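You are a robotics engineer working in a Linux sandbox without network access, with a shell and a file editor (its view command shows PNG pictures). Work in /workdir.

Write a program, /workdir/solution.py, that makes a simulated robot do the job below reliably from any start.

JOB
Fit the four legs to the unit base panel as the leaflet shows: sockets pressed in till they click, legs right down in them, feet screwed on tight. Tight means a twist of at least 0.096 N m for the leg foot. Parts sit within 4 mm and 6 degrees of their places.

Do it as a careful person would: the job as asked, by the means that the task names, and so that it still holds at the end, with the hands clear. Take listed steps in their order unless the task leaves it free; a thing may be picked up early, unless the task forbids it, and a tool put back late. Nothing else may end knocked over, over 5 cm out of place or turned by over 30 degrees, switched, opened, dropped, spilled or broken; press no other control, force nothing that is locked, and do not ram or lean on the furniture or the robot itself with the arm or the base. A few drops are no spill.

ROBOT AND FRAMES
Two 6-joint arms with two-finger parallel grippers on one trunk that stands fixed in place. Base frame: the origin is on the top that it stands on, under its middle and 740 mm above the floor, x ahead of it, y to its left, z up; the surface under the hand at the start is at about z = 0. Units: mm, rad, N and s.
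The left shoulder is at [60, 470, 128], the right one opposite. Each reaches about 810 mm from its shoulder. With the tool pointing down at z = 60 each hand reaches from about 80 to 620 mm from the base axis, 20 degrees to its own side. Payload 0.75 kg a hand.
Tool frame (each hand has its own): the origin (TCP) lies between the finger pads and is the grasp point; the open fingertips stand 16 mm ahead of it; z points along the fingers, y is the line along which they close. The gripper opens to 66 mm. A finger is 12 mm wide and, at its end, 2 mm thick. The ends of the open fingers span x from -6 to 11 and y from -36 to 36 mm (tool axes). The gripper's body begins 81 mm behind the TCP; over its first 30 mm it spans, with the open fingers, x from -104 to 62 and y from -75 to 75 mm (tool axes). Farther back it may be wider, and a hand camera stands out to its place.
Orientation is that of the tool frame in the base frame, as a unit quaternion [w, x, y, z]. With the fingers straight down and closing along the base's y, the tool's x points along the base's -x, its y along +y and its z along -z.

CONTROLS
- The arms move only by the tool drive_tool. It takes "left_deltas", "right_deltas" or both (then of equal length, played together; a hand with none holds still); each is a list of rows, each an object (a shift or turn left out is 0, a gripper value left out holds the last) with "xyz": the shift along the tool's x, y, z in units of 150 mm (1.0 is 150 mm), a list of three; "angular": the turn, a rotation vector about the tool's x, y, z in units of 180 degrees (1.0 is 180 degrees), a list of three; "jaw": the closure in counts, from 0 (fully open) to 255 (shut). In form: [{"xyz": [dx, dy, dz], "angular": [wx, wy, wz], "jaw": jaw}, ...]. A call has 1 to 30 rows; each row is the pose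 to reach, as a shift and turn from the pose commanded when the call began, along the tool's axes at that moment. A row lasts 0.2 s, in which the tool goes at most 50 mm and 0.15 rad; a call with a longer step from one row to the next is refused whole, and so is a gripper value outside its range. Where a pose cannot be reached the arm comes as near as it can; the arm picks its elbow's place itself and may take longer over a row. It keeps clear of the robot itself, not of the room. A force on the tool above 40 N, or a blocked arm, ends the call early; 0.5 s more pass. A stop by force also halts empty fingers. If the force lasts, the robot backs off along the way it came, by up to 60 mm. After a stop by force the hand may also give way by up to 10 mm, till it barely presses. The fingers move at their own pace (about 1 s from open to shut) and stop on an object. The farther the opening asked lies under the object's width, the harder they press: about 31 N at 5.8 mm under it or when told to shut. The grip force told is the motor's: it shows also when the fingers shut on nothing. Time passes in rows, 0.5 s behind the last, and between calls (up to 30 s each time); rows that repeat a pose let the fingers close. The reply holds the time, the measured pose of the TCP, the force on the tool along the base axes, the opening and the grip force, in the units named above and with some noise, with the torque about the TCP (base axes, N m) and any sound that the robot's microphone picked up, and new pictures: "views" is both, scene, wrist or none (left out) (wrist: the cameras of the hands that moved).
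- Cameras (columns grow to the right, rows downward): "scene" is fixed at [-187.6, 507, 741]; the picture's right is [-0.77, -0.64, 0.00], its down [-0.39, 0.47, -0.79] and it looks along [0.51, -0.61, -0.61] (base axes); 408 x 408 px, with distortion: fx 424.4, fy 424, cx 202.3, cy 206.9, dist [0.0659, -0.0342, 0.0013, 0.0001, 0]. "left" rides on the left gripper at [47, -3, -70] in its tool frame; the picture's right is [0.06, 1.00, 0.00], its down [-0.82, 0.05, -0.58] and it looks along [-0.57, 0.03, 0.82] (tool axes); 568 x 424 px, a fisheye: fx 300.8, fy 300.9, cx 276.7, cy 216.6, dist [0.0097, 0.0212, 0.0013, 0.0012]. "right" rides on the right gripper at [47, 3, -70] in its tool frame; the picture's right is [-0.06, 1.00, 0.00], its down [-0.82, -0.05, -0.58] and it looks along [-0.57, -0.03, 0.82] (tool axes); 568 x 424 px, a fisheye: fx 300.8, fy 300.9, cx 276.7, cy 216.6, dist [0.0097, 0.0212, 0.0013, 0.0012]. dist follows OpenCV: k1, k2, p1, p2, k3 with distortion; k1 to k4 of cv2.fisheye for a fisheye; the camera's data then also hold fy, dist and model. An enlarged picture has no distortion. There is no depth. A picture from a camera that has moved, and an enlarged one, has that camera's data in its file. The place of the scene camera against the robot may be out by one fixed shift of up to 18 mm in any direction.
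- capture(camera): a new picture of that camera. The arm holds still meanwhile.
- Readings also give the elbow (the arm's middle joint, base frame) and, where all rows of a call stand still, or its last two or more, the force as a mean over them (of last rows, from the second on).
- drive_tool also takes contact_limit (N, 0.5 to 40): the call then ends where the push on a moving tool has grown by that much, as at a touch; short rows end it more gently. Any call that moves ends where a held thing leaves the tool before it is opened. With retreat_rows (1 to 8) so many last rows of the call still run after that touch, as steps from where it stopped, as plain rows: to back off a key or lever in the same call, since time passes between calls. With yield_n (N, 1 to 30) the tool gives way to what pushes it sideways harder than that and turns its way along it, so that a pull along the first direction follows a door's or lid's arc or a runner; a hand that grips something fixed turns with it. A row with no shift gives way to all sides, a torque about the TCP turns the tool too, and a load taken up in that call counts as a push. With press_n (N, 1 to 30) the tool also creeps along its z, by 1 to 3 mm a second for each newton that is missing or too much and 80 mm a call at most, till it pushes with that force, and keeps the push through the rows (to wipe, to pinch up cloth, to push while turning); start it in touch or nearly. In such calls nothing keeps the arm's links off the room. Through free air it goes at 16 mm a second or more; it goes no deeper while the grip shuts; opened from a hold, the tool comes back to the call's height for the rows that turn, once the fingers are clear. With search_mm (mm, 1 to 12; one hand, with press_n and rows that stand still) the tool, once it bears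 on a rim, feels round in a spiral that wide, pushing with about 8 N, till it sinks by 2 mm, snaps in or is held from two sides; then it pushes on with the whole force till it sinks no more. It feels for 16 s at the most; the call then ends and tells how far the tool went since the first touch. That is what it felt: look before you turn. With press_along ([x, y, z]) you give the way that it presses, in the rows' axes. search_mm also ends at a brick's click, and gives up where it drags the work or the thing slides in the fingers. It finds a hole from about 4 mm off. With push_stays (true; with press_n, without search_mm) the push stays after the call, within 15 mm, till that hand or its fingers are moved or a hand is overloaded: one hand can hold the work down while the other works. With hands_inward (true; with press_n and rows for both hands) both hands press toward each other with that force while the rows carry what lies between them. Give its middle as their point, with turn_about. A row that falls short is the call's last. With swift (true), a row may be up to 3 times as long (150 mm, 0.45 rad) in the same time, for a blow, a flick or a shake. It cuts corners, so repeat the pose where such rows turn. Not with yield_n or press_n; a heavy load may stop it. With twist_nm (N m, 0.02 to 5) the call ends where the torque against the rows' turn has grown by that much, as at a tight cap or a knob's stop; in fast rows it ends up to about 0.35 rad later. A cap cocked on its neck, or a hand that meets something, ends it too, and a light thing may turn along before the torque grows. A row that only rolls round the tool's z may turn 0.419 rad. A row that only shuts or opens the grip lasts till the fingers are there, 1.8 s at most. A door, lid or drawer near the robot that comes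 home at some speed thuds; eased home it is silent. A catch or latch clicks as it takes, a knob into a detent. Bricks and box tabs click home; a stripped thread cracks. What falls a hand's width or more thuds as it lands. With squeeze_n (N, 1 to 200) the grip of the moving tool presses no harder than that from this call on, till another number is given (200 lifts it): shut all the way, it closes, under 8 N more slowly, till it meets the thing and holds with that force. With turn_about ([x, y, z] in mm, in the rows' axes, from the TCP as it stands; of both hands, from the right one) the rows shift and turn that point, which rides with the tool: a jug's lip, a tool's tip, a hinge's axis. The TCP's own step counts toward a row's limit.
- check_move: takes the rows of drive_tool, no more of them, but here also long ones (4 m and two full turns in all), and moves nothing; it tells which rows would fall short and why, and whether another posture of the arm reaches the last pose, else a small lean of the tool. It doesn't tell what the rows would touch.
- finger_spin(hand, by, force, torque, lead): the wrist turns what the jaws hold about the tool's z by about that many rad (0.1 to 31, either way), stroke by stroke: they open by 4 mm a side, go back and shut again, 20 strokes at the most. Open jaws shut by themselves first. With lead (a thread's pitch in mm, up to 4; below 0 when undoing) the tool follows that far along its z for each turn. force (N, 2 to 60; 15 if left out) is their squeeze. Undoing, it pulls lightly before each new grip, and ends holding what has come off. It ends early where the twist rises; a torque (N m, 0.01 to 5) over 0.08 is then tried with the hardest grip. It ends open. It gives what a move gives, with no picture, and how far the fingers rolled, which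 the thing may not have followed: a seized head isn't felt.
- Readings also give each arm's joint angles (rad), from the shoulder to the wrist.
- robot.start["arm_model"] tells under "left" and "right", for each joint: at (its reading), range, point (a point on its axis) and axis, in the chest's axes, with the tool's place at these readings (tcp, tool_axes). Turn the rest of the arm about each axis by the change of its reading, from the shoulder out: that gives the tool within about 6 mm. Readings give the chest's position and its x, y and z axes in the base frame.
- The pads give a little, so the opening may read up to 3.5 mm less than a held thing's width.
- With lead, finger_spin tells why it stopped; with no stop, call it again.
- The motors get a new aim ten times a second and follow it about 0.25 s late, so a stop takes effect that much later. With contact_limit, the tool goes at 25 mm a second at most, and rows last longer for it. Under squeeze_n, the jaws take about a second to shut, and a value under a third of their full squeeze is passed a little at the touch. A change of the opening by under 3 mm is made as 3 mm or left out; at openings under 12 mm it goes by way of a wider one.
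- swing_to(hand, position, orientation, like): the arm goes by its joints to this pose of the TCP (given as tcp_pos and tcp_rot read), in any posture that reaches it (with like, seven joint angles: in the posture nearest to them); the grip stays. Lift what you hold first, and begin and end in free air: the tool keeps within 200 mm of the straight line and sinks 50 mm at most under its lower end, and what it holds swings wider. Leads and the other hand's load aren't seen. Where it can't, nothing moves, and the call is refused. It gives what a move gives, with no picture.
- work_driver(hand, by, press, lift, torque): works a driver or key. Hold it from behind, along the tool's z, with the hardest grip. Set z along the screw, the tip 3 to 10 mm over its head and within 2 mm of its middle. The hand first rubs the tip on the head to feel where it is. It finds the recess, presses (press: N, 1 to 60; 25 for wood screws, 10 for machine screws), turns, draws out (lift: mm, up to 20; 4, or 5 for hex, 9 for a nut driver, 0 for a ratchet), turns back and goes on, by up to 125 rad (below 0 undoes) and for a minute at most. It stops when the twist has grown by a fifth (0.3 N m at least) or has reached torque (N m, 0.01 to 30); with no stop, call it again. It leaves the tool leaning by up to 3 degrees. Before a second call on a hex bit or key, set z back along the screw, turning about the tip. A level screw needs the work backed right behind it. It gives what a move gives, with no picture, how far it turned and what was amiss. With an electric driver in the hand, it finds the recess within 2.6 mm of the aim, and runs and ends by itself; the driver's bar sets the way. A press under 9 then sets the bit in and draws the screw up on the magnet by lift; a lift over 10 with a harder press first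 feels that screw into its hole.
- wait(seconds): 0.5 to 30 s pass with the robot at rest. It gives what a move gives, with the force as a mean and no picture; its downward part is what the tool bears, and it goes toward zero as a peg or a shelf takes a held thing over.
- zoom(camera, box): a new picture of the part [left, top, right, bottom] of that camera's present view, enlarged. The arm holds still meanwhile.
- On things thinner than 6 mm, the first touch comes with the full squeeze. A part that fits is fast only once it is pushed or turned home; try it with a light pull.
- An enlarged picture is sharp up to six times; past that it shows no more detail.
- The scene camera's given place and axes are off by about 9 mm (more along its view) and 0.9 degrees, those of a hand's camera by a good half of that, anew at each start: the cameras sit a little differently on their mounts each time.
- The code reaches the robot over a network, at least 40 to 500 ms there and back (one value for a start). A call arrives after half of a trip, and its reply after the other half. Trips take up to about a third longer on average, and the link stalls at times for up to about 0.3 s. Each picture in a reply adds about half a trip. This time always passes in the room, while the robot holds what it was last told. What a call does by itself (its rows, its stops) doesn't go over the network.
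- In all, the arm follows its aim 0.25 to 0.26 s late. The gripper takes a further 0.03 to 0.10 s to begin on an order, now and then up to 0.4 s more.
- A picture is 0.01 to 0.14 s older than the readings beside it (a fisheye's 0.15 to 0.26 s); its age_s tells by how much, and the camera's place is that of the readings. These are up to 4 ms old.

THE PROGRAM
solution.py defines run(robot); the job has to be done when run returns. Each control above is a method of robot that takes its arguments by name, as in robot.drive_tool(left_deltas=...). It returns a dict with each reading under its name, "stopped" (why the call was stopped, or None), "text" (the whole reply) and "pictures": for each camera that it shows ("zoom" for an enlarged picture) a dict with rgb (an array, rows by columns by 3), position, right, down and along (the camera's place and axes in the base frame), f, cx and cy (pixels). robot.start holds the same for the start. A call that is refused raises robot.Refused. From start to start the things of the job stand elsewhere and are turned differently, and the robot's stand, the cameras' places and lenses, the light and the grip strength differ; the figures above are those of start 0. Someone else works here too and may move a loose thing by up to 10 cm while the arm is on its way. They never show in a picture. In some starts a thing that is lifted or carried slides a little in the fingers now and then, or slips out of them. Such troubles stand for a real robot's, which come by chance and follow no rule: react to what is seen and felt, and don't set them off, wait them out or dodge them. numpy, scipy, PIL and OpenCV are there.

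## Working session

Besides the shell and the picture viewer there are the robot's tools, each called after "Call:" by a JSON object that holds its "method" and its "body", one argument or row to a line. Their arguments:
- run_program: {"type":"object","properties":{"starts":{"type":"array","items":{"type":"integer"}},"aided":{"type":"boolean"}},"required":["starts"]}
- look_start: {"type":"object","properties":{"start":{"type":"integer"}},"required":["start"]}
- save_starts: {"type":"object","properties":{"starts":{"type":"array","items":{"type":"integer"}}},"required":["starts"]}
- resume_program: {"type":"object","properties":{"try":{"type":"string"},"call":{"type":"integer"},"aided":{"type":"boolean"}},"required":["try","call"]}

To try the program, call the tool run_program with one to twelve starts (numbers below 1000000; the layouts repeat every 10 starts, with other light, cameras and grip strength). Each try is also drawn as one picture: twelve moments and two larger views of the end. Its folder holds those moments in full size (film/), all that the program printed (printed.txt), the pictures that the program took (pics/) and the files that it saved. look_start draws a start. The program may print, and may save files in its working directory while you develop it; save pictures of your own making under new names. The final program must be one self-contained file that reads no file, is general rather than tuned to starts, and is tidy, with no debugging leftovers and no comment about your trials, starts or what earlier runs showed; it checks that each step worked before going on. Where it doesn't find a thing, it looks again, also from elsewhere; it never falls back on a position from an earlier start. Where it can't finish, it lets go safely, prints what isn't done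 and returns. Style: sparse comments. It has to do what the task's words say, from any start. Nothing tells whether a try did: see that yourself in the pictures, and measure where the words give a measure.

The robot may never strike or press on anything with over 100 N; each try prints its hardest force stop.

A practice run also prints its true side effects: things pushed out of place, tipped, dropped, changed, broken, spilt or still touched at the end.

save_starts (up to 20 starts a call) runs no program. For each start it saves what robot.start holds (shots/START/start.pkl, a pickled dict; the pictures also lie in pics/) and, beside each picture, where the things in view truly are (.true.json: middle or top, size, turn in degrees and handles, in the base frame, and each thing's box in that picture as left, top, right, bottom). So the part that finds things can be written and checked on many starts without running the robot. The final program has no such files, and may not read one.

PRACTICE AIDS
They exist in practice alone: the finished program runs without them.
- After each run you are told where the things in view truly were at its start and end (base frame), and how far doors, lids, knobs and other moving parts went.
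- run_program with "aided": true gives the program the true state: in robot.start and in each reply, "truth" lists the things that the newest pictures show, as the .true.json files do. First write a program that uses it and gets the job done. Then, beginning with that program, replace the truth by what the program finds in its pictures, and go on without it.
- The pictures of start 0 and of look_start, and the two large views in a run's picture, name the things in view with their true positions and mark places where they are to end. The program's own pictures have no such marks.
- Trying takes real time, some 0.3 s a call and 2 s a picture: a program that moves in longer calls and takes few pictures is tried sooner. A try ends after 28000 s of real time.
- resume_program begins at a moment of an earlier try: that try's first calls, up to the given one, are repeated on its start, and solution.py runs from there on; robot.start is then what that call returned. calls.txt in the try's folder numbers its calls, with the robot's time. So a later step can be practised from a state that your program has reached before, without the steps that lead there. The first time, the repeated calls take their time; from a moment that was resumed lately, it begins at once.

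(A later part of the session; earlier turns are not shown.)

```bash
cd /workdir; cat src/10_geom.py src/20_shapes.py src/30_vision.py
```

```text
"""Fits four sockets, legs and feet to the unit base panel. Units: mm, rad, N."""
import contextlib
import itertools
import math

import cv2
import numpy as np
from scipy.optimize import least_squares
from scipy.spatial.transform import Rotation

X, Y, Z = np.eye(3)
DEG = math.pi / 180


class Trouble(Exception):
    """A step did not work; the room has to be looked over again."""


class Replan(Exception):
    """A part lies otherwise than was planned for."""


# ---------------------------------------------------------------- geometry

def unit(v):
    v = np.asarray(v, float)
    return v / (np.linalg.norm(v, axis=-1, keepdims=True) + 1e-12)


def norm(v):
    return float(np.linalg.norm(v))


def angle(a, b):
    return math.atan2(norm(np.cross(a, b)), float(np.dot(a, b)))


def rot(v):
    return cv2.Rodrigues(np.array(v, float).reshape(3, 1))[0]


def rotvec(R):
    return Rotation.from_matrix(R).as_rotvec()


def pose(R=np.eye(3), p=(0, 0, 0)):
    T = np.eye(4)
    T[:3, :3], T[:3, 3] = R, p
    return T


def inv(T):
    return pose(T[:3, :3].T, -T[:3, :3].T @ T[:3, 3])


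def apply(T, P):
    return np.asarray(P, float) @ T[:3, :3].T + T[:3, 3]


def shifted(T, d):
    return pose(T[:3, :3], T[:3, 3] + d)


def turned(T, w, about):
    R = rot(w)
    return pose(R @ T[:3, :3], about + R @ (T[:3, 3] - about))


def exp6(x):
    return pose(rot(x[3:6]), x[:3])


def log6(T):
    return np.r_[T[:3, 3], rotvec(T[:3, :3])]


def gap6(goal, T):
    return np.r_[goal[:3, 3] - T[:3, 3], rotvec(goal[:3, :3] @ T[:3, :3].T)]


def swing(a, b):
    """Smallest rotation vector that takes direction a to direction b."""
    return unit(np.cross(a, b)) * angle(a, b)


def frame(z, y, p=(0, 0, 0)):
    z = unit(z)
    x = unit(np.cross(y, z))
    return pose(np.c_[x, np.cross(z, x), z], p)


def level(yaw):
    return np.array([math.cos(yaw), math.sin(yaw), 0.0])


def ring(n):
    a = np.arange(n) * 2 * math.pi / n
    return np.c_[np.cos(a), np.sin(a), np.zeros(n)]


def line(a, b, n):
    return np.linspace(np.asarray(a, float), np.asarray(b, float), n)


# ---------------------------------------------------------------- shapes

class Shape:
    """A part as a stack of cylinders (radius, from z, to z); z is up once fitted.

    grips: z at which it is held from its upper and from its lower end.
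    seat: its height on the thing that takes it. entry: how far it slides in to get there.
    """

    def __init__(self, name, stack, grips, seat, entry):
        self.name, self.stack = name, np.array(stack, float)
        self.grips, self.seat, self.entry = grips, seat, entry
        self.low, self.high = self.stack[:, 1].min(), self.stack[:, 2].max()
        self.middle = Z * (self.low + self.high) / 2
        self.rims = np.array([np.vstack([ring(20) * r + Z * a, ring(20) * r + Z * b]) for r, a, b in stack])
        self.balls = np.array([(*(u * (r - 7) + Z * z), 7) for r, a, b in stack if b - a > 4
                               for z in np.linspace(a + min(7, b - a), b - min(7, b - a), 1 + int((b - a) / 25)) for u in ring(6)])

    def grasp(self, turn, tilt):
        """The tool's pose in the part's frame."""
        return pose(rot(Z * turn) @ rot(Y * (math.pi - tilt)), Z * self.grips[int(abs(tilt) > 1.7)])

    def resting(self, spot, yaw, lean):
        R = rot(Z * yaw) @ rot(Y * lean)
        return pose(R, spot - R @ self.middle * (1, 1, 0) - Z * (self.rims @ R[2]).min())

    def hit(self, eye, P):
        d = P - eye
        dz = np.where(abs(d[:, 2]) < 1e-6, 1e-6, d[:, 2])
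        nearest = -(d[:, :2] @ eye[:2]) / (np.sum(d[:, :2] ** 2, 1) + 1e-9)
        hit = np.zeros(len(P), bool)
        for r, a, b in self.stack:
            ta, tb = (a - eye[2]) / dz, (b - eye[2]) / dz
            t = np.clip(nearest, np.minimum(ta, tb), np.maximum(ta, tb))
            hit |= (t > 0) & (np.linalg.norm(eye[:2] + t[:, None] * d[:, :2], axis=1) < r)
        return hit

    def distance(self, P):
        rho = np.hypot(P[..., 0], P[..., 1])
        return np.min([np.hypot(np.maximum(rho - r, 0), np.maximum(np.maximum(a - P[..., 2], P[..., 2] - b), 0))
                       + np.minimum(np.maximum(rho - r, np.maximum(a - P[..., 2], P[..., 2] - b)), 0)
                       for r, a, b in self.stack], 0)

    def outline(self, eye):
        """Silhouette points seen from eye, with their outward directions."""
        u = ring(90)
        P, D = [], []
        away, heading = math.hypot(eye[0], eye[1]), math.atan2(eye[1], eye[0])
        for r, a, b in self.stack:
            P += [u * r + Z * a, u * r + Z * b]
            D += [np.cross(Z, u)] * 2
            n = int((b - a) / 2.5)
            if away > r and n > 1:
                for side in (-1, 1):
                    p = r * level(heading + side * math.acos(r / away))
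                    P.append(line(p + Z * (a + 1), p + Z * (b - 1), n))
                    D.append(np.tile(Z, (n, 1)))
        P, D = np.vstack(P), np.vstack(D)
        N = unit(np.cross(D, P - eye))
        front, back = self.hit(eye, P + 0.12 * N), self.hit(eye, P - 0.12 * N)
        keep = front != back
        return P[keep], (N * np.where(back, 1, -1)[:, None])[keep]


SOCKET = Shape('socket', [(7, -12, 0), (27.9, 0, 4.8), (21.45, 4.8, 32)], (26, 3), 0, 12)
LEG = Shape('leg', [(15.2, 0, 2.5), (16.75, 2.5, 33), (17.05, 33, 72), (16.3, 72, 93.2), (14, 93.2, 96)], (76, 20), 5, 27)
FOOT = Shape('foot', [(21, 0, 31), (27.8, 31, 40), (26.5, 40, 41)], (36, 8), 90, 6)
SHAPES = (SOCKET, LEG, FOOT)
LYING = {SOCKET: 103, LEG: 90, FOOT: 77.5}
THREAD_LENGTH, PITCH, LEG_PLAY = 11.5, 4.0, 5 * DEG

# The panel's frame lies in the middle of its upper face.
PANEL_HALF, PANEL_THICK, HOLE_RADIUS = np.array([132.0, 190.0, 0.0]), 18.0, 7.15
HOLES = np.array([(a * 80.0, b * 140.0, 0.0) for a in (-1, 1) for b in (-1, 1)])


def panel_outline(eye):
    P, D, N = [], [], []
    for out in (X, -X, Y, -Y):
        mid, along = out * PANEL_HALF, np.cross(Z, out)
        # The long sides are white like the face, so a side in view ends at its lower edge.
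        if out[0] and (eye - mid) @ out > 0:
            mid = mid - Z * PANEL_THICK
        half = abs(along @ PANEL_HALF) - 3
        P.append(line(mid - along * half, mid + along * half, int(half / 2)))
        D.append(np.tile(along, (len(P[-1]), 1)))
        N.append(np.tile(out, (len(P[-1]), 1)))
    for hole in HOLES:
        P.append(hole + ring(24) * HOLE_RADIUS)
        D.append(np.cross(Z, ring(24)))
        N.append(-ring(24))
    P, D, N = np.vstack(P), np.vstack(D), np.vstack(N)
    across = unit(np.cross(D, P - eye))
    return P, across * np.sign(np.sum(across * N, 1))[:, None]


# Corners of a finger in the tool frame, y counted from its pad.
TIP_NEAR, TIP_FAR, TIP_BACK = np.array([(8.5, 0.1, 16), (-1.6, 0, 15.8), (8.5, 1.1, 16)])
EDGE_NEAR, EDGE_FAR = np.array([(4.0, 8.6, -20), (-7.0, 1.9, -20)])
FINGER = np.array([TIP_NEAR, TIP_FAR, TIP_BACK, TIP_FAR + 1.5 * Y, TIP_FAR + 4.2 * EDGE_FAR,
                   TIP_BACK + 3 * EDGE_NEAR, TIP_NEAR + 3 * EDGE_NEAR * (1, 0.1, 1), (-25, 36, -68)])
KNUCKLE = np.array([(x, y, z) for x, z in ((18, -30), (27, -42), (31, -55), (31, -66), (-25, -66)) for y in (2, 45)])


def both_fingers(P, opening):
    return [(P + Y * opening / 2) * (1, side, 1) for side in (-1, 1)]


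def finger_outline(eye, opening):
    P, N = [], []
    for a, b in ((TIP_NEAR, TIP_FAR), (TIP_BACK, TIP_BACK + EDGE_NEAR), (TIP_FAR, TIP_FAR + 1.5 * EDGE_FAR)):
        for points in both_fingers(line(a, b, 24)[2:-2], opening):
            n = unit(np.cross(points[-1] - points[0], points - eye))
            inside = np.array([0, np.sign(points[0, 1]) * (opening / 2 + 3), 6])
            P.append(points)
            N.append(n * np.sign(np.sum(n * (points - inside), 1))[:, None])
    return np.vstack(P), np.vstack(N)


# ---------------------------------------------------------------- pictures

def sample(img, p):
    flat = np.asarray(p, np.float32).reshape(-1, 2)
    rows = np.pad(flat, ((0, -len(flat) % 512), (0, 0))).reshape(-1, 512, 2)
    out = cv2.remap(img, rows, None, cv2.INTER_LINEAR, borderMode=cv2.BORDER_REPLICATE)
    return out.reshape(-1)[:len(flat)].reshape(np.shape(p)[:-1])


def picture_pose(pic):
    axes = np.array([pic['right'], pic['down'], pic['along']], float).T
    return pose(Rotation.from_matrix(axes).as_matrix(), pic['position'])


class View:
    def __init__(self, pic, T, q=None):
        self.T, self.q = T, q
        self.focal, self.centre = np.array([pic['f'], pic.get('fy', pic['f'])]), np.array([pic['cx'], pic['cy']])
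        self.model, self.dist = pic.get('model'), pic.get('dist')
        self.rgb = cv2.GaussianBlur(pic['rgb'].astype(np.float32), (0, 0), 0.8)
        self.size = np.array(self.rgb.shape[1::-1])
        self.red = np.ascontiguousarray(self.rgb[..., 0])
        self.hidden = np.zeros(self.red.shape, np.uint8)
        wood = self.wood()
        paleness = (self.rgb[..., 2] - self.red * wood[2] / wood[0]) / wood[0]
        self.white = np.float32(np.clip((paleness - 0.13) / 0.06, -1, 1) * (self.red > 0.4 * wood[0]))
        self.dark = np.float32(np.clip((0.6 + np.clip(paleness, 0, 0.22) - self.red / wood[0]) / 0.16, 0, 1))

    def pix(self, P):
        x, y, z = P[..., 0], P[..., 1], P[..., 2]
        k = self.dist
        if self.model == 'fisheye':
            r = np.hypot(x, y) + 1e-9
            t = np.minimum(np.arctan2(r, z), 1.5)
            s = t * t
            g = t * (1 + s * (k[0] + s * (k[1] + s * (k[2] + s * k[3])))) / r
        else:
            g = 1 / np.maximum(z, 1.0)
            if self.model == 'radial':
                s = np.minimum((x * x + y * y) * g * g, 1.5)
                g = g * (1 + s * (k[0] + s * k[1]))
        return np.stack([x * g, y * g], -1) * self.focal + self.centre

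    def project(self, P):
        return self.pix((P - self.T[:3, 3]) @ self.T[:3, :3])

    def paint(self, mask, P, value=1):
        """Fills the silhouette of the convex body with corners P."""
        if self.model == 'fisheye' and len(P) <= 12:
            for trio in itertools.combinations(P, 3):
                edge = np.vstack([line(a, b, 8) for a, b in zip(trio, trio[1:] + trio[:1])])
                cv2.fillPoly(mask, [np.round(self.project(edge)).astype(np.int32)], value)
        else:
            hull = cv2.convexHull(np.round(np.clip(self.project(P), -8000, 8000) * 4).astype(np.int32))
            cv2.fillConvexPoly(mask, hull, value, shift=2)

    def hide(self, shape, T):
        for rims in shape.rims:
            middle = rims.mean(0)
            self.paint(self.hidden, apply(T, rims + np.sign(rims - middle) * Z + unit((rims - middle) * (1, 1, 0)) * 2))

    def hide_fingers(self, tool, opening):
        for P in both_fingers(FINGER, opening) + both_fingers(KNUCKLE, opening):
            self.paint(self.hidden, apply(tool, P))
        grow = 2 * int(self.focal[0] / 100) + 1
        self.hidden = cv2.dilate(self.hidden, np.ones((grow, grow), np.uint8))

    def sees(self, p, hidden=None):
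        inside = np.all((p > 2) & (p < self.size - 3), -1)
        return inside & (sample(self.hidden if hidden is None else hidden, p) == 0)

    def wood(self):
        """The table's colour: that of the warm, bright pixels."""
        c = self.rgb[::4, ::4].reshape(-1, 3)
        c = c[c[:, 0] > 0.55 * np.percentile(c[:, 0], 90)]
        warmth = np.log((c[:, 0] + 4) / (c[:, 2] + 4))
        return np.median(c[warmth > np.percentile(warmth, 95) - 0.25], 0)


def find_edges(view, img, hidden, P, N, reach):
    """For outline points P (base frame), the nearest place where img rises along N."""
    p = view.project(P)
    n = view.project(P + 0.1 * N) - p
    scale = np.linalg.norm(n, axis=1) * 10
    n = unit(n)
    span = np.maximum(reach * scale, 1.5)
    s = np.arange(-math.ceil(min(span.max(), 60)) - 2, math.ceil(min(span.max(), 60)) + 2.1, 0.5)
    profile = sample(img, p[:, None] + s[:, None] * n[:, None])
    rise, s = profile[:, 4:] - profile[:, :-4], s[2:-2]
    peak = np.zeros(rise.shape, bool)
    peak[:, 1:-1] = (rise[:, 1:-1] >= rise[:, :-2]) & (rise[:, 1:-1] > rise[:, 2:])
    merit = np.where(peak & (abs(s) <= span[:, None]), rise * (1 - 0.5 * (s / span[:, None]) ** 2), 0)
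    i, k = np.arange(len(p)), np.clip(merit.argmax(1), 1, len(s) - 2)
    a, b, c = rise[i, k - 1], rise[i, k], rise[i, k + 1]
    q = p + n * (s[k] + 0.25 * (a - c) / np.minimum(a - 2 * b + c, -1e-3))[:, None]
    seen = view.sees(p, hidden) & view.sees(q, hidden)
    return q, n, scale, seen, seen & (merit[i, k] > 3) & (b > 5)


class Fit:
    """Moves a body from the pose T0 until its outline lies on the edges of the pictures.

    looks: (view, image that is brighter outside the body, mask of what is hidden).
    slack: how far the pose may be off, along and about the axes of T0.
    """

    def __init__(self, outline, looks, T0, slack, reaches, start=None):
        prior = np.diag(1 / np.asarray(slack, float) ** 2)
        T = T0 if start is None else start
        self.info, self.count, total = prior * 0, 0, 0
        for reach in reaches:
            found, total = [], 0
            for view, img, hidden in looks:
                P, N = outline(apply(inv(T), view.T[:3, 3]))
                q, n, scale, seen, ok = find_edges(view, img, hidden, apply(T, P), N @ T[:3, :3].T, reach)
                found.append((view, P[ok], q[ok], n[ok], scale[ok]))
                total += seen.sum()
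            scale = np.concatenate([f[4] for f in found])
            if len(scale) < 8:
                self.count = 0
                break
            for _ in range(4):
                miss, J = map(np.concatenate, zip(*[self.linearise(T, *f) for f in found]))
                noise = np.maximum(reach / 6, np.hypot(0.12, 0.25 / scale))
                weight = 0.25 / (noise ** 2 + miss ** 2) ** 2 * noise ** 2
                self.info = (J.T * weight) @ J
                step = np.linalg.solve(self.info + prior, J.T @ (weight * miss) - prior @ log6(inv(T0) @ T))
                T = T @ exp6(step)
            self.count = int(np.sum(abs(miss) < np.maximum(0.5, 0.8 / scale)))
        self.support, self.merit = self.count / max(total, 1), 2 * self.count - total
        self.T, self.cov = T, np.linalg.inv(self.info + prior)

    @staticmethod
    def linearise(T, view, P, q, n, scale):
        W = apply(T, P)
        p = view.project(W)
        G = np.stack([np.sum((view.project(W + 0.1 * T[:3, i]) - p) * n, 1) for i in range(3)], 1) * 10 / scale[:, None]
        return np.sum((q - p) * n, 1) / scale, np.c_[G, np.cross(P, G)]


class Grid:
    """The table seen from above."""

    def __init__(self, x, y, step):
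        self.step = step
        self.points = np.stack(np.meshgrid(np.arange(*x, step), np.arange(*y, step), [0.0], indexing='ij'), -1)[:, :, 0]

    def gather(self, view, img, z):
        p = view.project(self.points + Z * z)
        return sample(img, p), view.sees(p)

    def white(self, views, z):
        """+1 where the views show white at height z, -1 where they show wood."""
        total, count = 0, 0
        for view in views:
            value, seen = self.gather(view, view.white, z)
            total, count = total + value * seen, count + seen
        return np.float32(total / np.maximum(count, 1))

    def match(self, img, pattern, size, yaws, allowed=True):
        """Best place and turn for pattern(x, y), and its score from -1 to 1."""
        a = np.arange(-(size // self.step), size // self.step + 1) * self.step
        x, y = np.meshgrid(a, a, indexing='ij')
        best = (-1, None)
        for yaw in yaws:
            c, s = math.cos(yaw), math.sin(yaw)
            kernel = np.float32(pattern(c * x + s * y, c * y - s * x))
            score = cv2.filter2D(img, -1, kernel / abs(kernel).sum(), borderType=cv2.BORDER_CONSTANT) * allowed
            i = np.unravel_index(score.argmax(), score.shape)
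            if score[i] > best[0]:
                best = (float(score[i]), pose(rot(Z * yaw), self.points[i]))
        return best


def panel_pattern(x, y):
    outside = np.maximum(abs(x) - PANEL_HALF[0], abs(y) - PANEL_HALF[1])
    return np.where(outside < 0, np.where(outside > -24, 1.0, 0.15), -1.5 * (outside < 20))


def search_panel(views):
    grid = Grid((0, 720), (-520, 340), 4.0)
    score, T = grid.match(grid.white(views, PANEL_THICK), panel_pattern, 260, np.arange(-90, 90, 3) * DEG)
    return shifted(T, Z * PANEL_THICK) if score > 0.3 else None


def fit_panel(views, T, off, lift=None):
    lift = 0.7 * off if lift is None else lift
    return Fit(panel_outline, [(v, v.red * 0.6 - v.rgb[..., 2], v.hidden) for v in views], T,
               (off, off, lift, lift / 240, lift / 240, off / 330), [r for r in (16, 10, 6, 4, 2, 1) if r <= off])


def refind_panel(views, T, off):
    (x, y), yaw = T[:2, 3], log6(T)[5]
    grid = Grid((x - off - 220, x + off + 220), (y - off - 220, y + off + 220), 4.0)
    score, found = grid.match(grid.white(views, PANEL_THICK), panel_pattern, 260, yaw + np.arange(-12, 13, 3) * DEG,
                              np.linalg.norm(grid.points - T[:3, 3], axis=-1) < off)
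    return fit_panel(views, shifted(found, Z * PANEL_THICK), 20) if score > 0.2 else None
```

```bash
cd /workdir; cat src/35_room.py src/37_find.py src/50_plan.py src/70_run.py
```

```text
# ---------------------------------------------------------------- the room

LEAFLET_HALF, LEAFLET_DEPTH, LEAFLET_HEIGHT = 210.0, 195.0, 265.0
# The hand as balls (x, y, z, radius) in the tool frame; for the fingers y is counted from the pad.
FINGER_BALLS = np.array([(x, y, z, r) for x in (-1, 7) for y, z, r in ((1, 14, 2), (2, 7, 3), (3, 0, 4), (4, -10, 5), (6, -22, 7))]
                        + [(4, 13, -37, 15), (4, 23, -56, 24)])
BODY_BALLS = np.array([(x, y, z, 20) for x in np.linspace(-84, 42, 5) for y in np.linspace(-55, 55, 4) for z in (-101, -128)]
                      + [(47, 0, -80, 22), (0, 0, -160, 55), (0, 0, -205, 55)])


def hand_balls(opening):
    fingers = FINGER_BALLS + (0, opening / 2, 0, 0)
    return np.vstack([fingers, fingers * (1, -1, 1, 1), BODY_BALLS])


def box_distance(P, low, high):
    out = np.maximum(low - P, P - high)
    return np.linalg.norm(np.maximum(out, 0), axis=-1) + np.minimum(out.max(-1), 0)


class Part:
    def __init__(self, shape, T):
        self.shape, self.T, self.hole = shape, T, None

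    @property
    def middle(self):
        return apply(self.T, self.shape.middle)


class Room:
    def __init__(self, shoulders):
        self.shoulders = shoulders
        self.panel, self.leaflet, self.parts, self.vacated = None, None, [], []
        self.unknown = True

    def at(self, hole, shape):
        return next((p for p in self.parts if p.hole == hole and p.shape is shape), None)

    def seat(self, hole, shape):
        """Where a part rests once it is put on what the hole already holds."""
        below = self.panel @ pose(p=HOLES[hole]) if shape is SOCKET else self.at(hole, SHAPES[SHAPES.index(shape) - 1]).T
        return below @ pose(p=Z * shape.seat)

    def on_panel(self, part):
        return box_distance(apply(inv(self.panel), part.middle), -PANEL_HALF, PANEL_HALF + Z * 200) < 0

    def move_panel(self, T):
        for part in self.parts:
            if self.on_panel(part):
                part.T = T @ inv(self.panel) @ part.T
        self.panel = T

    def fixed(self, P):
        """Distance to the table, the panel, the leaflet and the robot's feet."""
        d = [P[..., 2] - 150 * self.unknown, np.hypot(P[..., 0] - 20, P[..., 1]) - 60]
        for shoulder in self.shoulders:
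            d.append(np.maximum(np.linalg.norm((P - shoulder)[..., :2], axis=-1) - 115, P[..., 2] - 130))
        if self.panel is not None:
            d.append(box_distance(apply(inv(self.panel), P), -PANEL_HALF - Z * 100, PANEL_HALF))
        if self.leaflet is not None:
            Q = apply(inv(self.leaflet), P)
            box = box_distance(Q, np.array([0, -LEAFLET_HALF, -99]), np.array([LEAFLET_DEPTH, LEAFLET_HALF, LEAFLET_HEIGHT]))
            d.append(np.maximum(box, Q @ unit([-1, 0, 0.72])))
        return np.min(d, 0)

    def distance(self, P, skip=()):
        d = [self.fixed(P)]
        low, high = P.reshape(-1, 3).min(0) - 130, P.reshape(-1, 3).max(0) + 130
        for part in self.parts:
            if part not in skip and np.all((part.middle > low) & (part.middle < high)):
                d.append(part.shape.distance(apply(inv(part.T), P)))
        return np.min(d, 0)

    def gap_to_parts(self, spot, skip):
        return min([p.shape.distance(apply(inv(p.T), spot + Z * 20)) for p in self.parts if p not in skip], default=math.inf)

    def clearance(self, poses, balls, skip=()):
        """For each tool pose, the least gap between the balls and anything else."""
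        poses = np.array(poses)
        P = balls[:, :3] @ poses[:, :3, :3].transpose(0, 2, 1) + poses[:, None, :3, 3]
        return (self.distance(P, skip) - balls[:, 3]).min(1)


# ---------------------------------------------------------------- finding things

# Ways a part can rest: shape, lean in degrees, and whether that is a usual way.
STANCES = [(SOCKET, 0, True), (SOCKET, 14, False), (SOCKET, 29, True), (SOCKET, 103, False), (SOCKET, 180, False),
           (LEG, 0, True), (LEG, 90, False), (FOOT, 0, True), (FOOT, 77.5, False), (FOOT, 180, False)]


def leaflet_pattern(x, y):
    outside = np.maximum(-x, abs(y) - LEAFLET_HALF)
    return np.where(x < 28, np.where(outside < 0, 1.0, -1.0 * (outside < 16)), 0) * (1 + 3 * (abs(y) > LEAFLET_HALF - 20))


def search_leaflet(views, panel):
    grid = Grid((200, 900), (-700, 500), 4.0)
    beside = box_distance(apply(inv(panel), grid.points) * (1, 1, 0), -PANEL_HALF - Z, PANEL_HALF + Z) > 10
    score, T = grid.match(grid.white(views, 0) * beside, leaflet_pattern, 240, np.arange(-30, 31, 2) * DEG, beside)
    return T if score > 0.3 else None


def contrast(shape, T, views, shifts=np.zeros((1, 3))):
    """How well the outline parts dark from light, -1 to 1, for each view and shift; and how much of it is in sight."""
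    total, weight = np.zeros((2, len(views), len(shifts)))
    for k, view in enumerate(views):
        eye, middle = view.T[:3, 3], apply(T, shape.middle)
        P, N = shape.outline(apply(inv(T), eye))
        moved = (view.project(middle + shifts) - view.project(middle))[:, None]
        margin = 1 + norm(middle - eye) / 220
        inner, outer = (view.project(apply(T, P[::3] + side * margin * N[::3])) + moved for side in (-1, 1))
        seen = view.sees(inner) & view.sees(outer)
        rise = np.clip((sample(view.red, outer) / (sample(view.red, inner) + 5) - 1.1) / 0.4, 0, 1)
        total[k], weight[k] = np.mean((sample(view.dark, inner) * (1 + rise) - 1) * seen, 1), seen.mean(1)
    return total, weight


def best_shift(shape, T, views, shifts):
    total, weight = contrast(shape, T, views, shifts)
    score = total.sum(0) / (weight.sum(0) + 0.1)
    return score.max(), shifted(T, shifts[score.argmax()])


def best_views(views, p, n=5):
    around = p + np.vstack([ring(8) * 25, ring(8) * 25 + Z * 30])
    merit = [view.sees(view.project(around)).mean() ** 2 / norm(view.T[:3, 3] - p) for view in views]
    return [views[i] for i in np.argsort(merit)[::-1][:n] if merit[i] > 0.4 / 600]


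def fit_part(shape, T, views, off, lift, tilt, pivot=None, pinched=False):
    """Fits a part that is up to off across and lift along its axis from T, and leans by tilt about the pivot.

    A pinched part can neither shift along its y nor lean that way.
    """
    pivot = shape.middle if pivot is None else pivot

    def outline(eye):
        P, N = shape.outline(eye + pivot)
        return P - pivot, N

    slack = [off, 1.0 if pinched else off, lift, 0.01 if pinched else tilt, tilt, 0.001]
    fit = Fit(outline, [(v, v.red, v.hidden) for v in views], T @ pose(p=pivot), slack,
              [r for r in (12, 8, 5, 3, 1.5, 0.8) if r <= max(off, 5)])
    fit.T = fit.T @ pose(p=-pivot)
    return fit


def likeness(shape, T, views):
    """How well the part's contrast and edges match the views, up to 1; each view may be a little off."""
    total = weight = 0
    for view in views:
        fit = fit_part(shape, T, [view], 2, 1, 0.01)
        dark, seen = contrast(shape, fit.T, [view])
        total, weight = total + (dark.sum() + fit.support * seen.sum()) / 2, weight + seen.sum()
    return total / max(weight + 0.1, 0.8 * min(len(views), 2))


def centred(hold):
    """The nearest hold that the two pads allow."""
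    pivot = inv(hold)[:3, 3] * Z
    return frame(hold[:3, 2] * (1, 0, 1), Y, apply(hold, pivot) * (1, 0, 1)) @ pose(p=-pivot)


def fit_held(shape, tool, hold, view):
    """Fits a part in the fingers; it counts as having slid or leaned only where that fits clearly better."""
    pivot, hold, fits = inv(hold)[:3, 3] * Z, centred(hold), []
    for x, z in itertools.product((0, -8, 8), repeat=2):
        for lean, tilt in ((0, 0.004), (0, 0.15), (-0.25, 0.15), (0.25, 0.15)):
            fit = fit_part(shape, tool @ pose(rot(Y * lean), (x, 0, z)) @ hold, [view], 5, 5, tilt, pivot, True)
            slid, leans = norm(apply(fit.T, pivot) - apply(tool @ hold, pivot)), angle(fit.T[:3, 2], (tool @ hold)[:3, 2])
            fits.append((fit.merit - 0.7 * slid - 40 * leans - 4 * (tilt > 0.1), fit))
    return max(fits, key=lambda f: f[0])[1]


def threading(T, view):
    """How strongly the upper end of a leg at T shows the rings of a thread."""
    eye = apply(inv(T), view.T[:3, 3])
    facing = np.array([level(math.atan2(eye[1], eye[0]) + a) for a in np.linspace(-0.7, 0.7, 15)])
    p = view.project(apply(T, 16.5 * facing + np.arange(71, 91, 0.5)[:, None, None] * Z))
    lines = view.sees(p).all(0)
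    if lines.sum() < 4:
        return 0.0
    shade = np.log(sample(view.red, p)[:, lines].mean(1) + 5)
    return float(np.std(shade[4:-4] - np.convolve(shade, np.full(9, 1 / 9), 'valid')))


def refit(shape, T, views, lift):
    """The part's pose near T, and its likeness there."""
    views = best_views(views, apply(T, shape.middle))
    if not views:
        return T, -1
    T = fit_part(shape, best_shift(shape, T, views, Grid((-6, 7), (-6, 7), 2.0).points.reshape(-1, 3))[1], views, 5, lift, 0.02).T
    return T, likeness(shape, T, views)


def still_there(part, views):
    part.T, score = refit(part.shape, part.T, views, 2)
    return score > 0.55


def search_stack(views, hole):
    """The parts that stand on one another at a hole's pose, lowest first."""
    seats = [shifted(hole, Z * z) for z in np.cumsum([shape.seat for shape in SHAPES])]

    def find(n, depths):
        T, score = max((refit(SHAPES[n], shifted(seats[n], -Z * z), views, 5) for z in depths), key=lambda r: r[1])
        if DEBUG: print('%d:%.0f(%.0f)' % (n, score * 100, T[2, 3] - seats[n][2, 3]), end=' ')
        near = norm((T - seats[n])[:2, 3]) < 6 + 3 * n and T[2, 3] < seats[n][2, 3] + 5
        return [Part(shape, seat) for shape, seat in zip(SHAPES, seats[:n] + [T])] if near and score > 0.18 else []

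    socket = find(0, [0])
    if not socket:
        return []
    for view in views:
        view.hide(SOCKET, socket[0].T)
    return find(2, [0, 4, 8, THREAD_LENGTH]) or find(1, [0]) or socket


def identify(spot, views, shapes, room):
    """The part that best explains a dark spot: (merit, likeness, part)."""
    views, tried, found = best_views(views, spot + Z * 20), [], [(0, 0, None)]
    beside = box_distance(apply(inv(room.panel), spot) * (1, 1, 0), -PANEL_HALF - 999 * Z, PANEL_HALF + 999 * Z)
    for shape, lean, usual in STANCES:
        if shape not in shapes or not views:
            continue
        # The sockets' stand is as thick as the panel and has holes for their pegs.
        heights = [PANEL_THICK] * int(beside < 25 or shape is SOCKET) + [0] * int(beside > -25)
        heights += [PANEL_THICK + SOCKET.low] * int(shape is SOCKET and not lean)
        leaning, long = 0 < lean < 180, shape is LEG and lean > 0
        shifts = Grid((-20 - 20 * long, 21 + 20 * long), (-20, 21), 4.0 if leaning else 2.5).points.reshape(-1, 3)
        yaws = np.arange(0, 180, 10) if long else np.arange(0, 360, 24 if leaning else 360)
        guesses = [best_shift(shape, shape.resting(spot + Z * z, yaw * DEG, lean * DEG), views[:3], shifts @ rot(Z * yaw * DEG).T)
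                   for yaw in yaws for z in heights]
        tried += [(score, T, shape, usual, leaning) for score, T in sorted(guesses, key=lambda g: -g[0])[:2]]
    for _, T, shape, usual, leaning in sorted(tried, key=lambda t: -t[0])[:7]:
        T = fit_part(shape, T, views, 5, 4, 0.15 if leaning else 0.01).T
        score = likeness(shape, T, views)
        found.append((score + 0.1 * usual, score, Part(shape, T)))
    return max(found, key=lambda f: f[0])


def search_parts(views, room, least):
    """Adds the parts that the room still lacks, trying the places where all views show something dark."""
    grid = Grid((0, 860), (-800, 520), 4.0)
    allowed = (room.fixed(grid.points + Z * 30) > 10) & (np.linalg.norm(grid.points, axis=-1) > 110)
    layers = [[(v, v.project(grid.points + Z * z), np.linalg.norm(grid.points - v.T[:3, 3], axis=-1) < 600) for v in views]
              for z in (22, 40)]
    new = list(room.parts)
    for attempt in range(36):
        shapes = [shape for shape in SHAPES if sum(p.shape is shape for p in room.parts) < len(HOLES)]
        if not shapes:
            return True
        if new or not attempt:
            for view, part in itertools.product(views, new):
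                view.hide(part.shape, part.T)
            filled, new = 0, []
            for layer in layers:
                seen = np.array([view.sees(p) & near for view, p, near in layer])
                dark = np.array([sample(view.dark, p) for view, p, near in layer])
                filled = np.maximum(filled, cv2.blur(np.float32((dark * seen).sum(0) / (seen.sum(0) + 0.5)), (6, 6)))
        i = np.unravel_index((filled * allowed).argmax(), filled.shape)
        if filled[i] < 0.5:
            break
        spot = grid.points[i]
        merit, score, part = identify(spot, views, shapes, room)
        if score > 0.2 and norm((part.middle - spot)[:2]) > 10:
            merit, score, part = max((merit, score, part), identify(part.middle * (1, 1, 0), views, shapes, room), key=lambda f: f[0])
        allowed &= np.linalg.norm(grid.points - spot, axis=-1) > 24
        if DEBUG: print(spot[:2], filled[i].round(2), round(score, 2), part and (part.shape.name, round(angle(part.T[:3, 2], Z) / DEG), part.middle.round()))
        if score > least:
            room.parts.append(part)
            new.append(part)
    return len(room.parts) == 3 * len(HOLES)


# ---------------------------------------------------------------- planning

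TILTS = np.array([0, 15, 30, 37, 45, 60, 90, 120, 135, -15, -30, -45, -60, -90, -120, -135]) * DEG
BACK = 75.0


def backed(T, by=BACK):
    return shifted(T, -T[:3, 2] * by)


def strain(arm, room, poses, balls, skip):
    """Cost of working at the first pose and passing the others; infinite if that cannot be done."""
    path = []
    for T in poses:
        path.append(arm.allowed(arm.rough(T), 0.1) if T[2, 2] < -0.4 and arm.stretch(T) < 0.98 else None)
        if path[-1] is None or abs(path[-1] - path[0]).max() > 1 or abs(path[-1][5]) > 2.8:
            return math.inf
    gap, q = room.clearance(poses, balls, skip).min(), path[0]
    if gap < 0.5:
        return math.inf
    excess = np.maximum([(arm.stretch(poses[0]) - 0.85) / 0.04, (0.7 - q[4]) / 0.3, (22 - gap) / 6], 0)
    return float(excess @ excess + (q[3] / 0.5) ** 2 + (q[5] / 1.8) ** 2)


class Place:
    """A pose in which a part can rest, with the ways in which each hand can hold it there."""

    def __init__(self, room, shape, T, skip):
        self.room, self.shape, self.T, self.skip, self.known = room, shape, T, skip, {}

    def grasps(self, arm):
        if arm not in self.known:
            best = self.known[arm] = {}
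            for tilt, turn in itertools.product(TILTS, np.arange(0, 360, 10) * DEG):
                G = self.T @ self.shape.grasp(turn, tilt)
                cost = strain(arm, self.room, [G, backed(G, 35), backed(G), shifted(G, Z * 85)], hand_balls(OPEN), self.skip)
                cost += (angle(G[:3, 2], -Z) / 0.7) ** 2 + (tilt < 0) * 1.5
                if cost < best.get(tilt, (math.inf,))[0]:
                    best[tilt] = (cost, turn)
        return self.known[arm]


def best_carry(arms, start, end):
    """Cheapest way to take a part from one place to another in one grip: (cost, arm, grasp)."""
    ways = [(cost + end.grasps(arm)[tilt][0], arm, start.shape.grasp(turn, tilt))
            for arm in arms for tilt, (cost, turn) in start.grasps(arm).items() if tilt in end.grasps(arm)]
    return min(ways, key=lambda way: way[0], default=(math.inf, None, None))


def resting_places(room, part, lean):
    """Free places on the panel, and on the table where parts have stood, to put a part down."""
    spots = [apply(room.panel, (x, y, 0)) for x in (-60, 0, 60) for y in (-70, 0, 70)] + room.vacated
    for spot in spots:
        if room.distance(spot[None] + Z * 45, room.parts)[0] > 35 and room.gap_to_parts(spot, [part]) > (75 if lean else 55):
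            for yaw in np.arange(0, 360, 45 if lean else 360) * DEG:
                yield Place(room, part.shape, part.shape.resting(spot, yaw, lean * DEG), [part])


def cheapest_carry(arms, room, parts, seat):
    """Goes by way of a stop, upright or else lying, only where the direct carries are strained."""
    loose = [(part, Place(room, part.shape, part.T, [part])) for part in parts]
    ways = [(*best_carry(arms, start, seat), part, None) for part, start in loose]
    for lean, strained in ((0, 12), (LYING[seat.shape], 30)):
        if min([way[0] for way in ways], default=0) < strained:
            break
        for part, start in loose:
            for stop in resting_places(room, part, lean):
                cost, arm, grasp = best_carry(arms, start, stop)
                if cost < math.inf:
                    onward = best_carry(arms, stop, seat)[0]
                    if lean and room.on_panel(Part(part.shape, stop.T)) and not room.on_panel(part):
                        onward = min(onward, 200)
                    ways.append((cost + onward + 5, arm, grasp, part, stop.T))
    return min(ways, key=lambda way: way[0], default=(math.inf,) * 5)


def plan_carry(arms, room, shape, hole):
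    """Next carry toward filling the hole: (part, arm, grasp, pose to put it down at or None for the hole)."""
    loose = [p for p in room.parts if p.shape is shape and p.hole is None]
    in_the_way = [p for p in loose if room.on_panel(p)]
    seat = Place(room, shape, room.seat(hole, shape), [p for p in room.parts if p.hole == hole] + in_the_way)
    for parts in (in_the_way, loose):
        cost, arm, grasp, part, stop = cheapest_carry(arms, room, parts, seat)
        if cost < math.inf:
            return part, arm, grasp, stop
    raise Trouble(f'no {shape.name} can be taken to its place')


def binding(arm, room, foot):
    """The side to which the arm bears on a foot so that the leg binds in its socket, and the lean that this gives."""
    side = np.cross(Z, level(arm.heading(foot.middle)))
    side *= np.sign(side @ (room.panel[:3, 3] - foot.middle))
    return side, turned(np.eye(4), np.cross(Z, side) * LEG_PLAY, foot.T[:3, 3] - Z * (FOOT.seat - THREAD_LENGTH))


def plan_stroke(arms, room, foot):
    """The longest clockwise stroke about a foot: (arm, lean of the hand, first turn, last turn)."""
    skip, step, ways = [p for p in room.parts if p.hole == foot.hole], 5 * DEG, []
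    for arm, tilt in itertools.product(arms, np.array([0, 20, 30, 37, 44]) * DEG):
        middle, lean = arm.heading(foot.middle) - log6(foot.T)[5], binding(arm, room, foot)[1]

        def free(turn):
            G = foot.T @ FOOT.grasp(turn, tilt)
            return strain(arm, room, [G, backed(G), lean @ G], hand_balls(OPEN), skip) < 15 and arm.rough(G)[4] > 0.52

        if free(middle):
            ends = [next((k for k in range(19) if not free(middle + side * (k + 1) * step)), 19) * step for side in (1, -1)]
            ways.append((sum(ends) - 0.8 * tilt, arm, tilt, middle + ends[0], middle - ends[1]))
    if not ways:
        raise Trouble('no hand can turn the foot')
    return max(ways, key=lambda way: way[0])[1:]


def run(robot):
    job = Job(robot)
    try:
        job.work(job.calibrate())
    except job.troubles as trouble:
        print('Stopped:', trouble)
    job.withdraw()
    undone = [shape for shape, hole in job.missing()] if job.room.panel is not None else list(SHAPES) * len(HOLES)
    for shape in SHAPES:
        if shape in undone:
            print(f'Not done: {shape.name} at {undone.count(shape)} of the {len(HOLES)} holes.')
    if not undone:
        print('All sockets, legs and feet are fitted.')
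```

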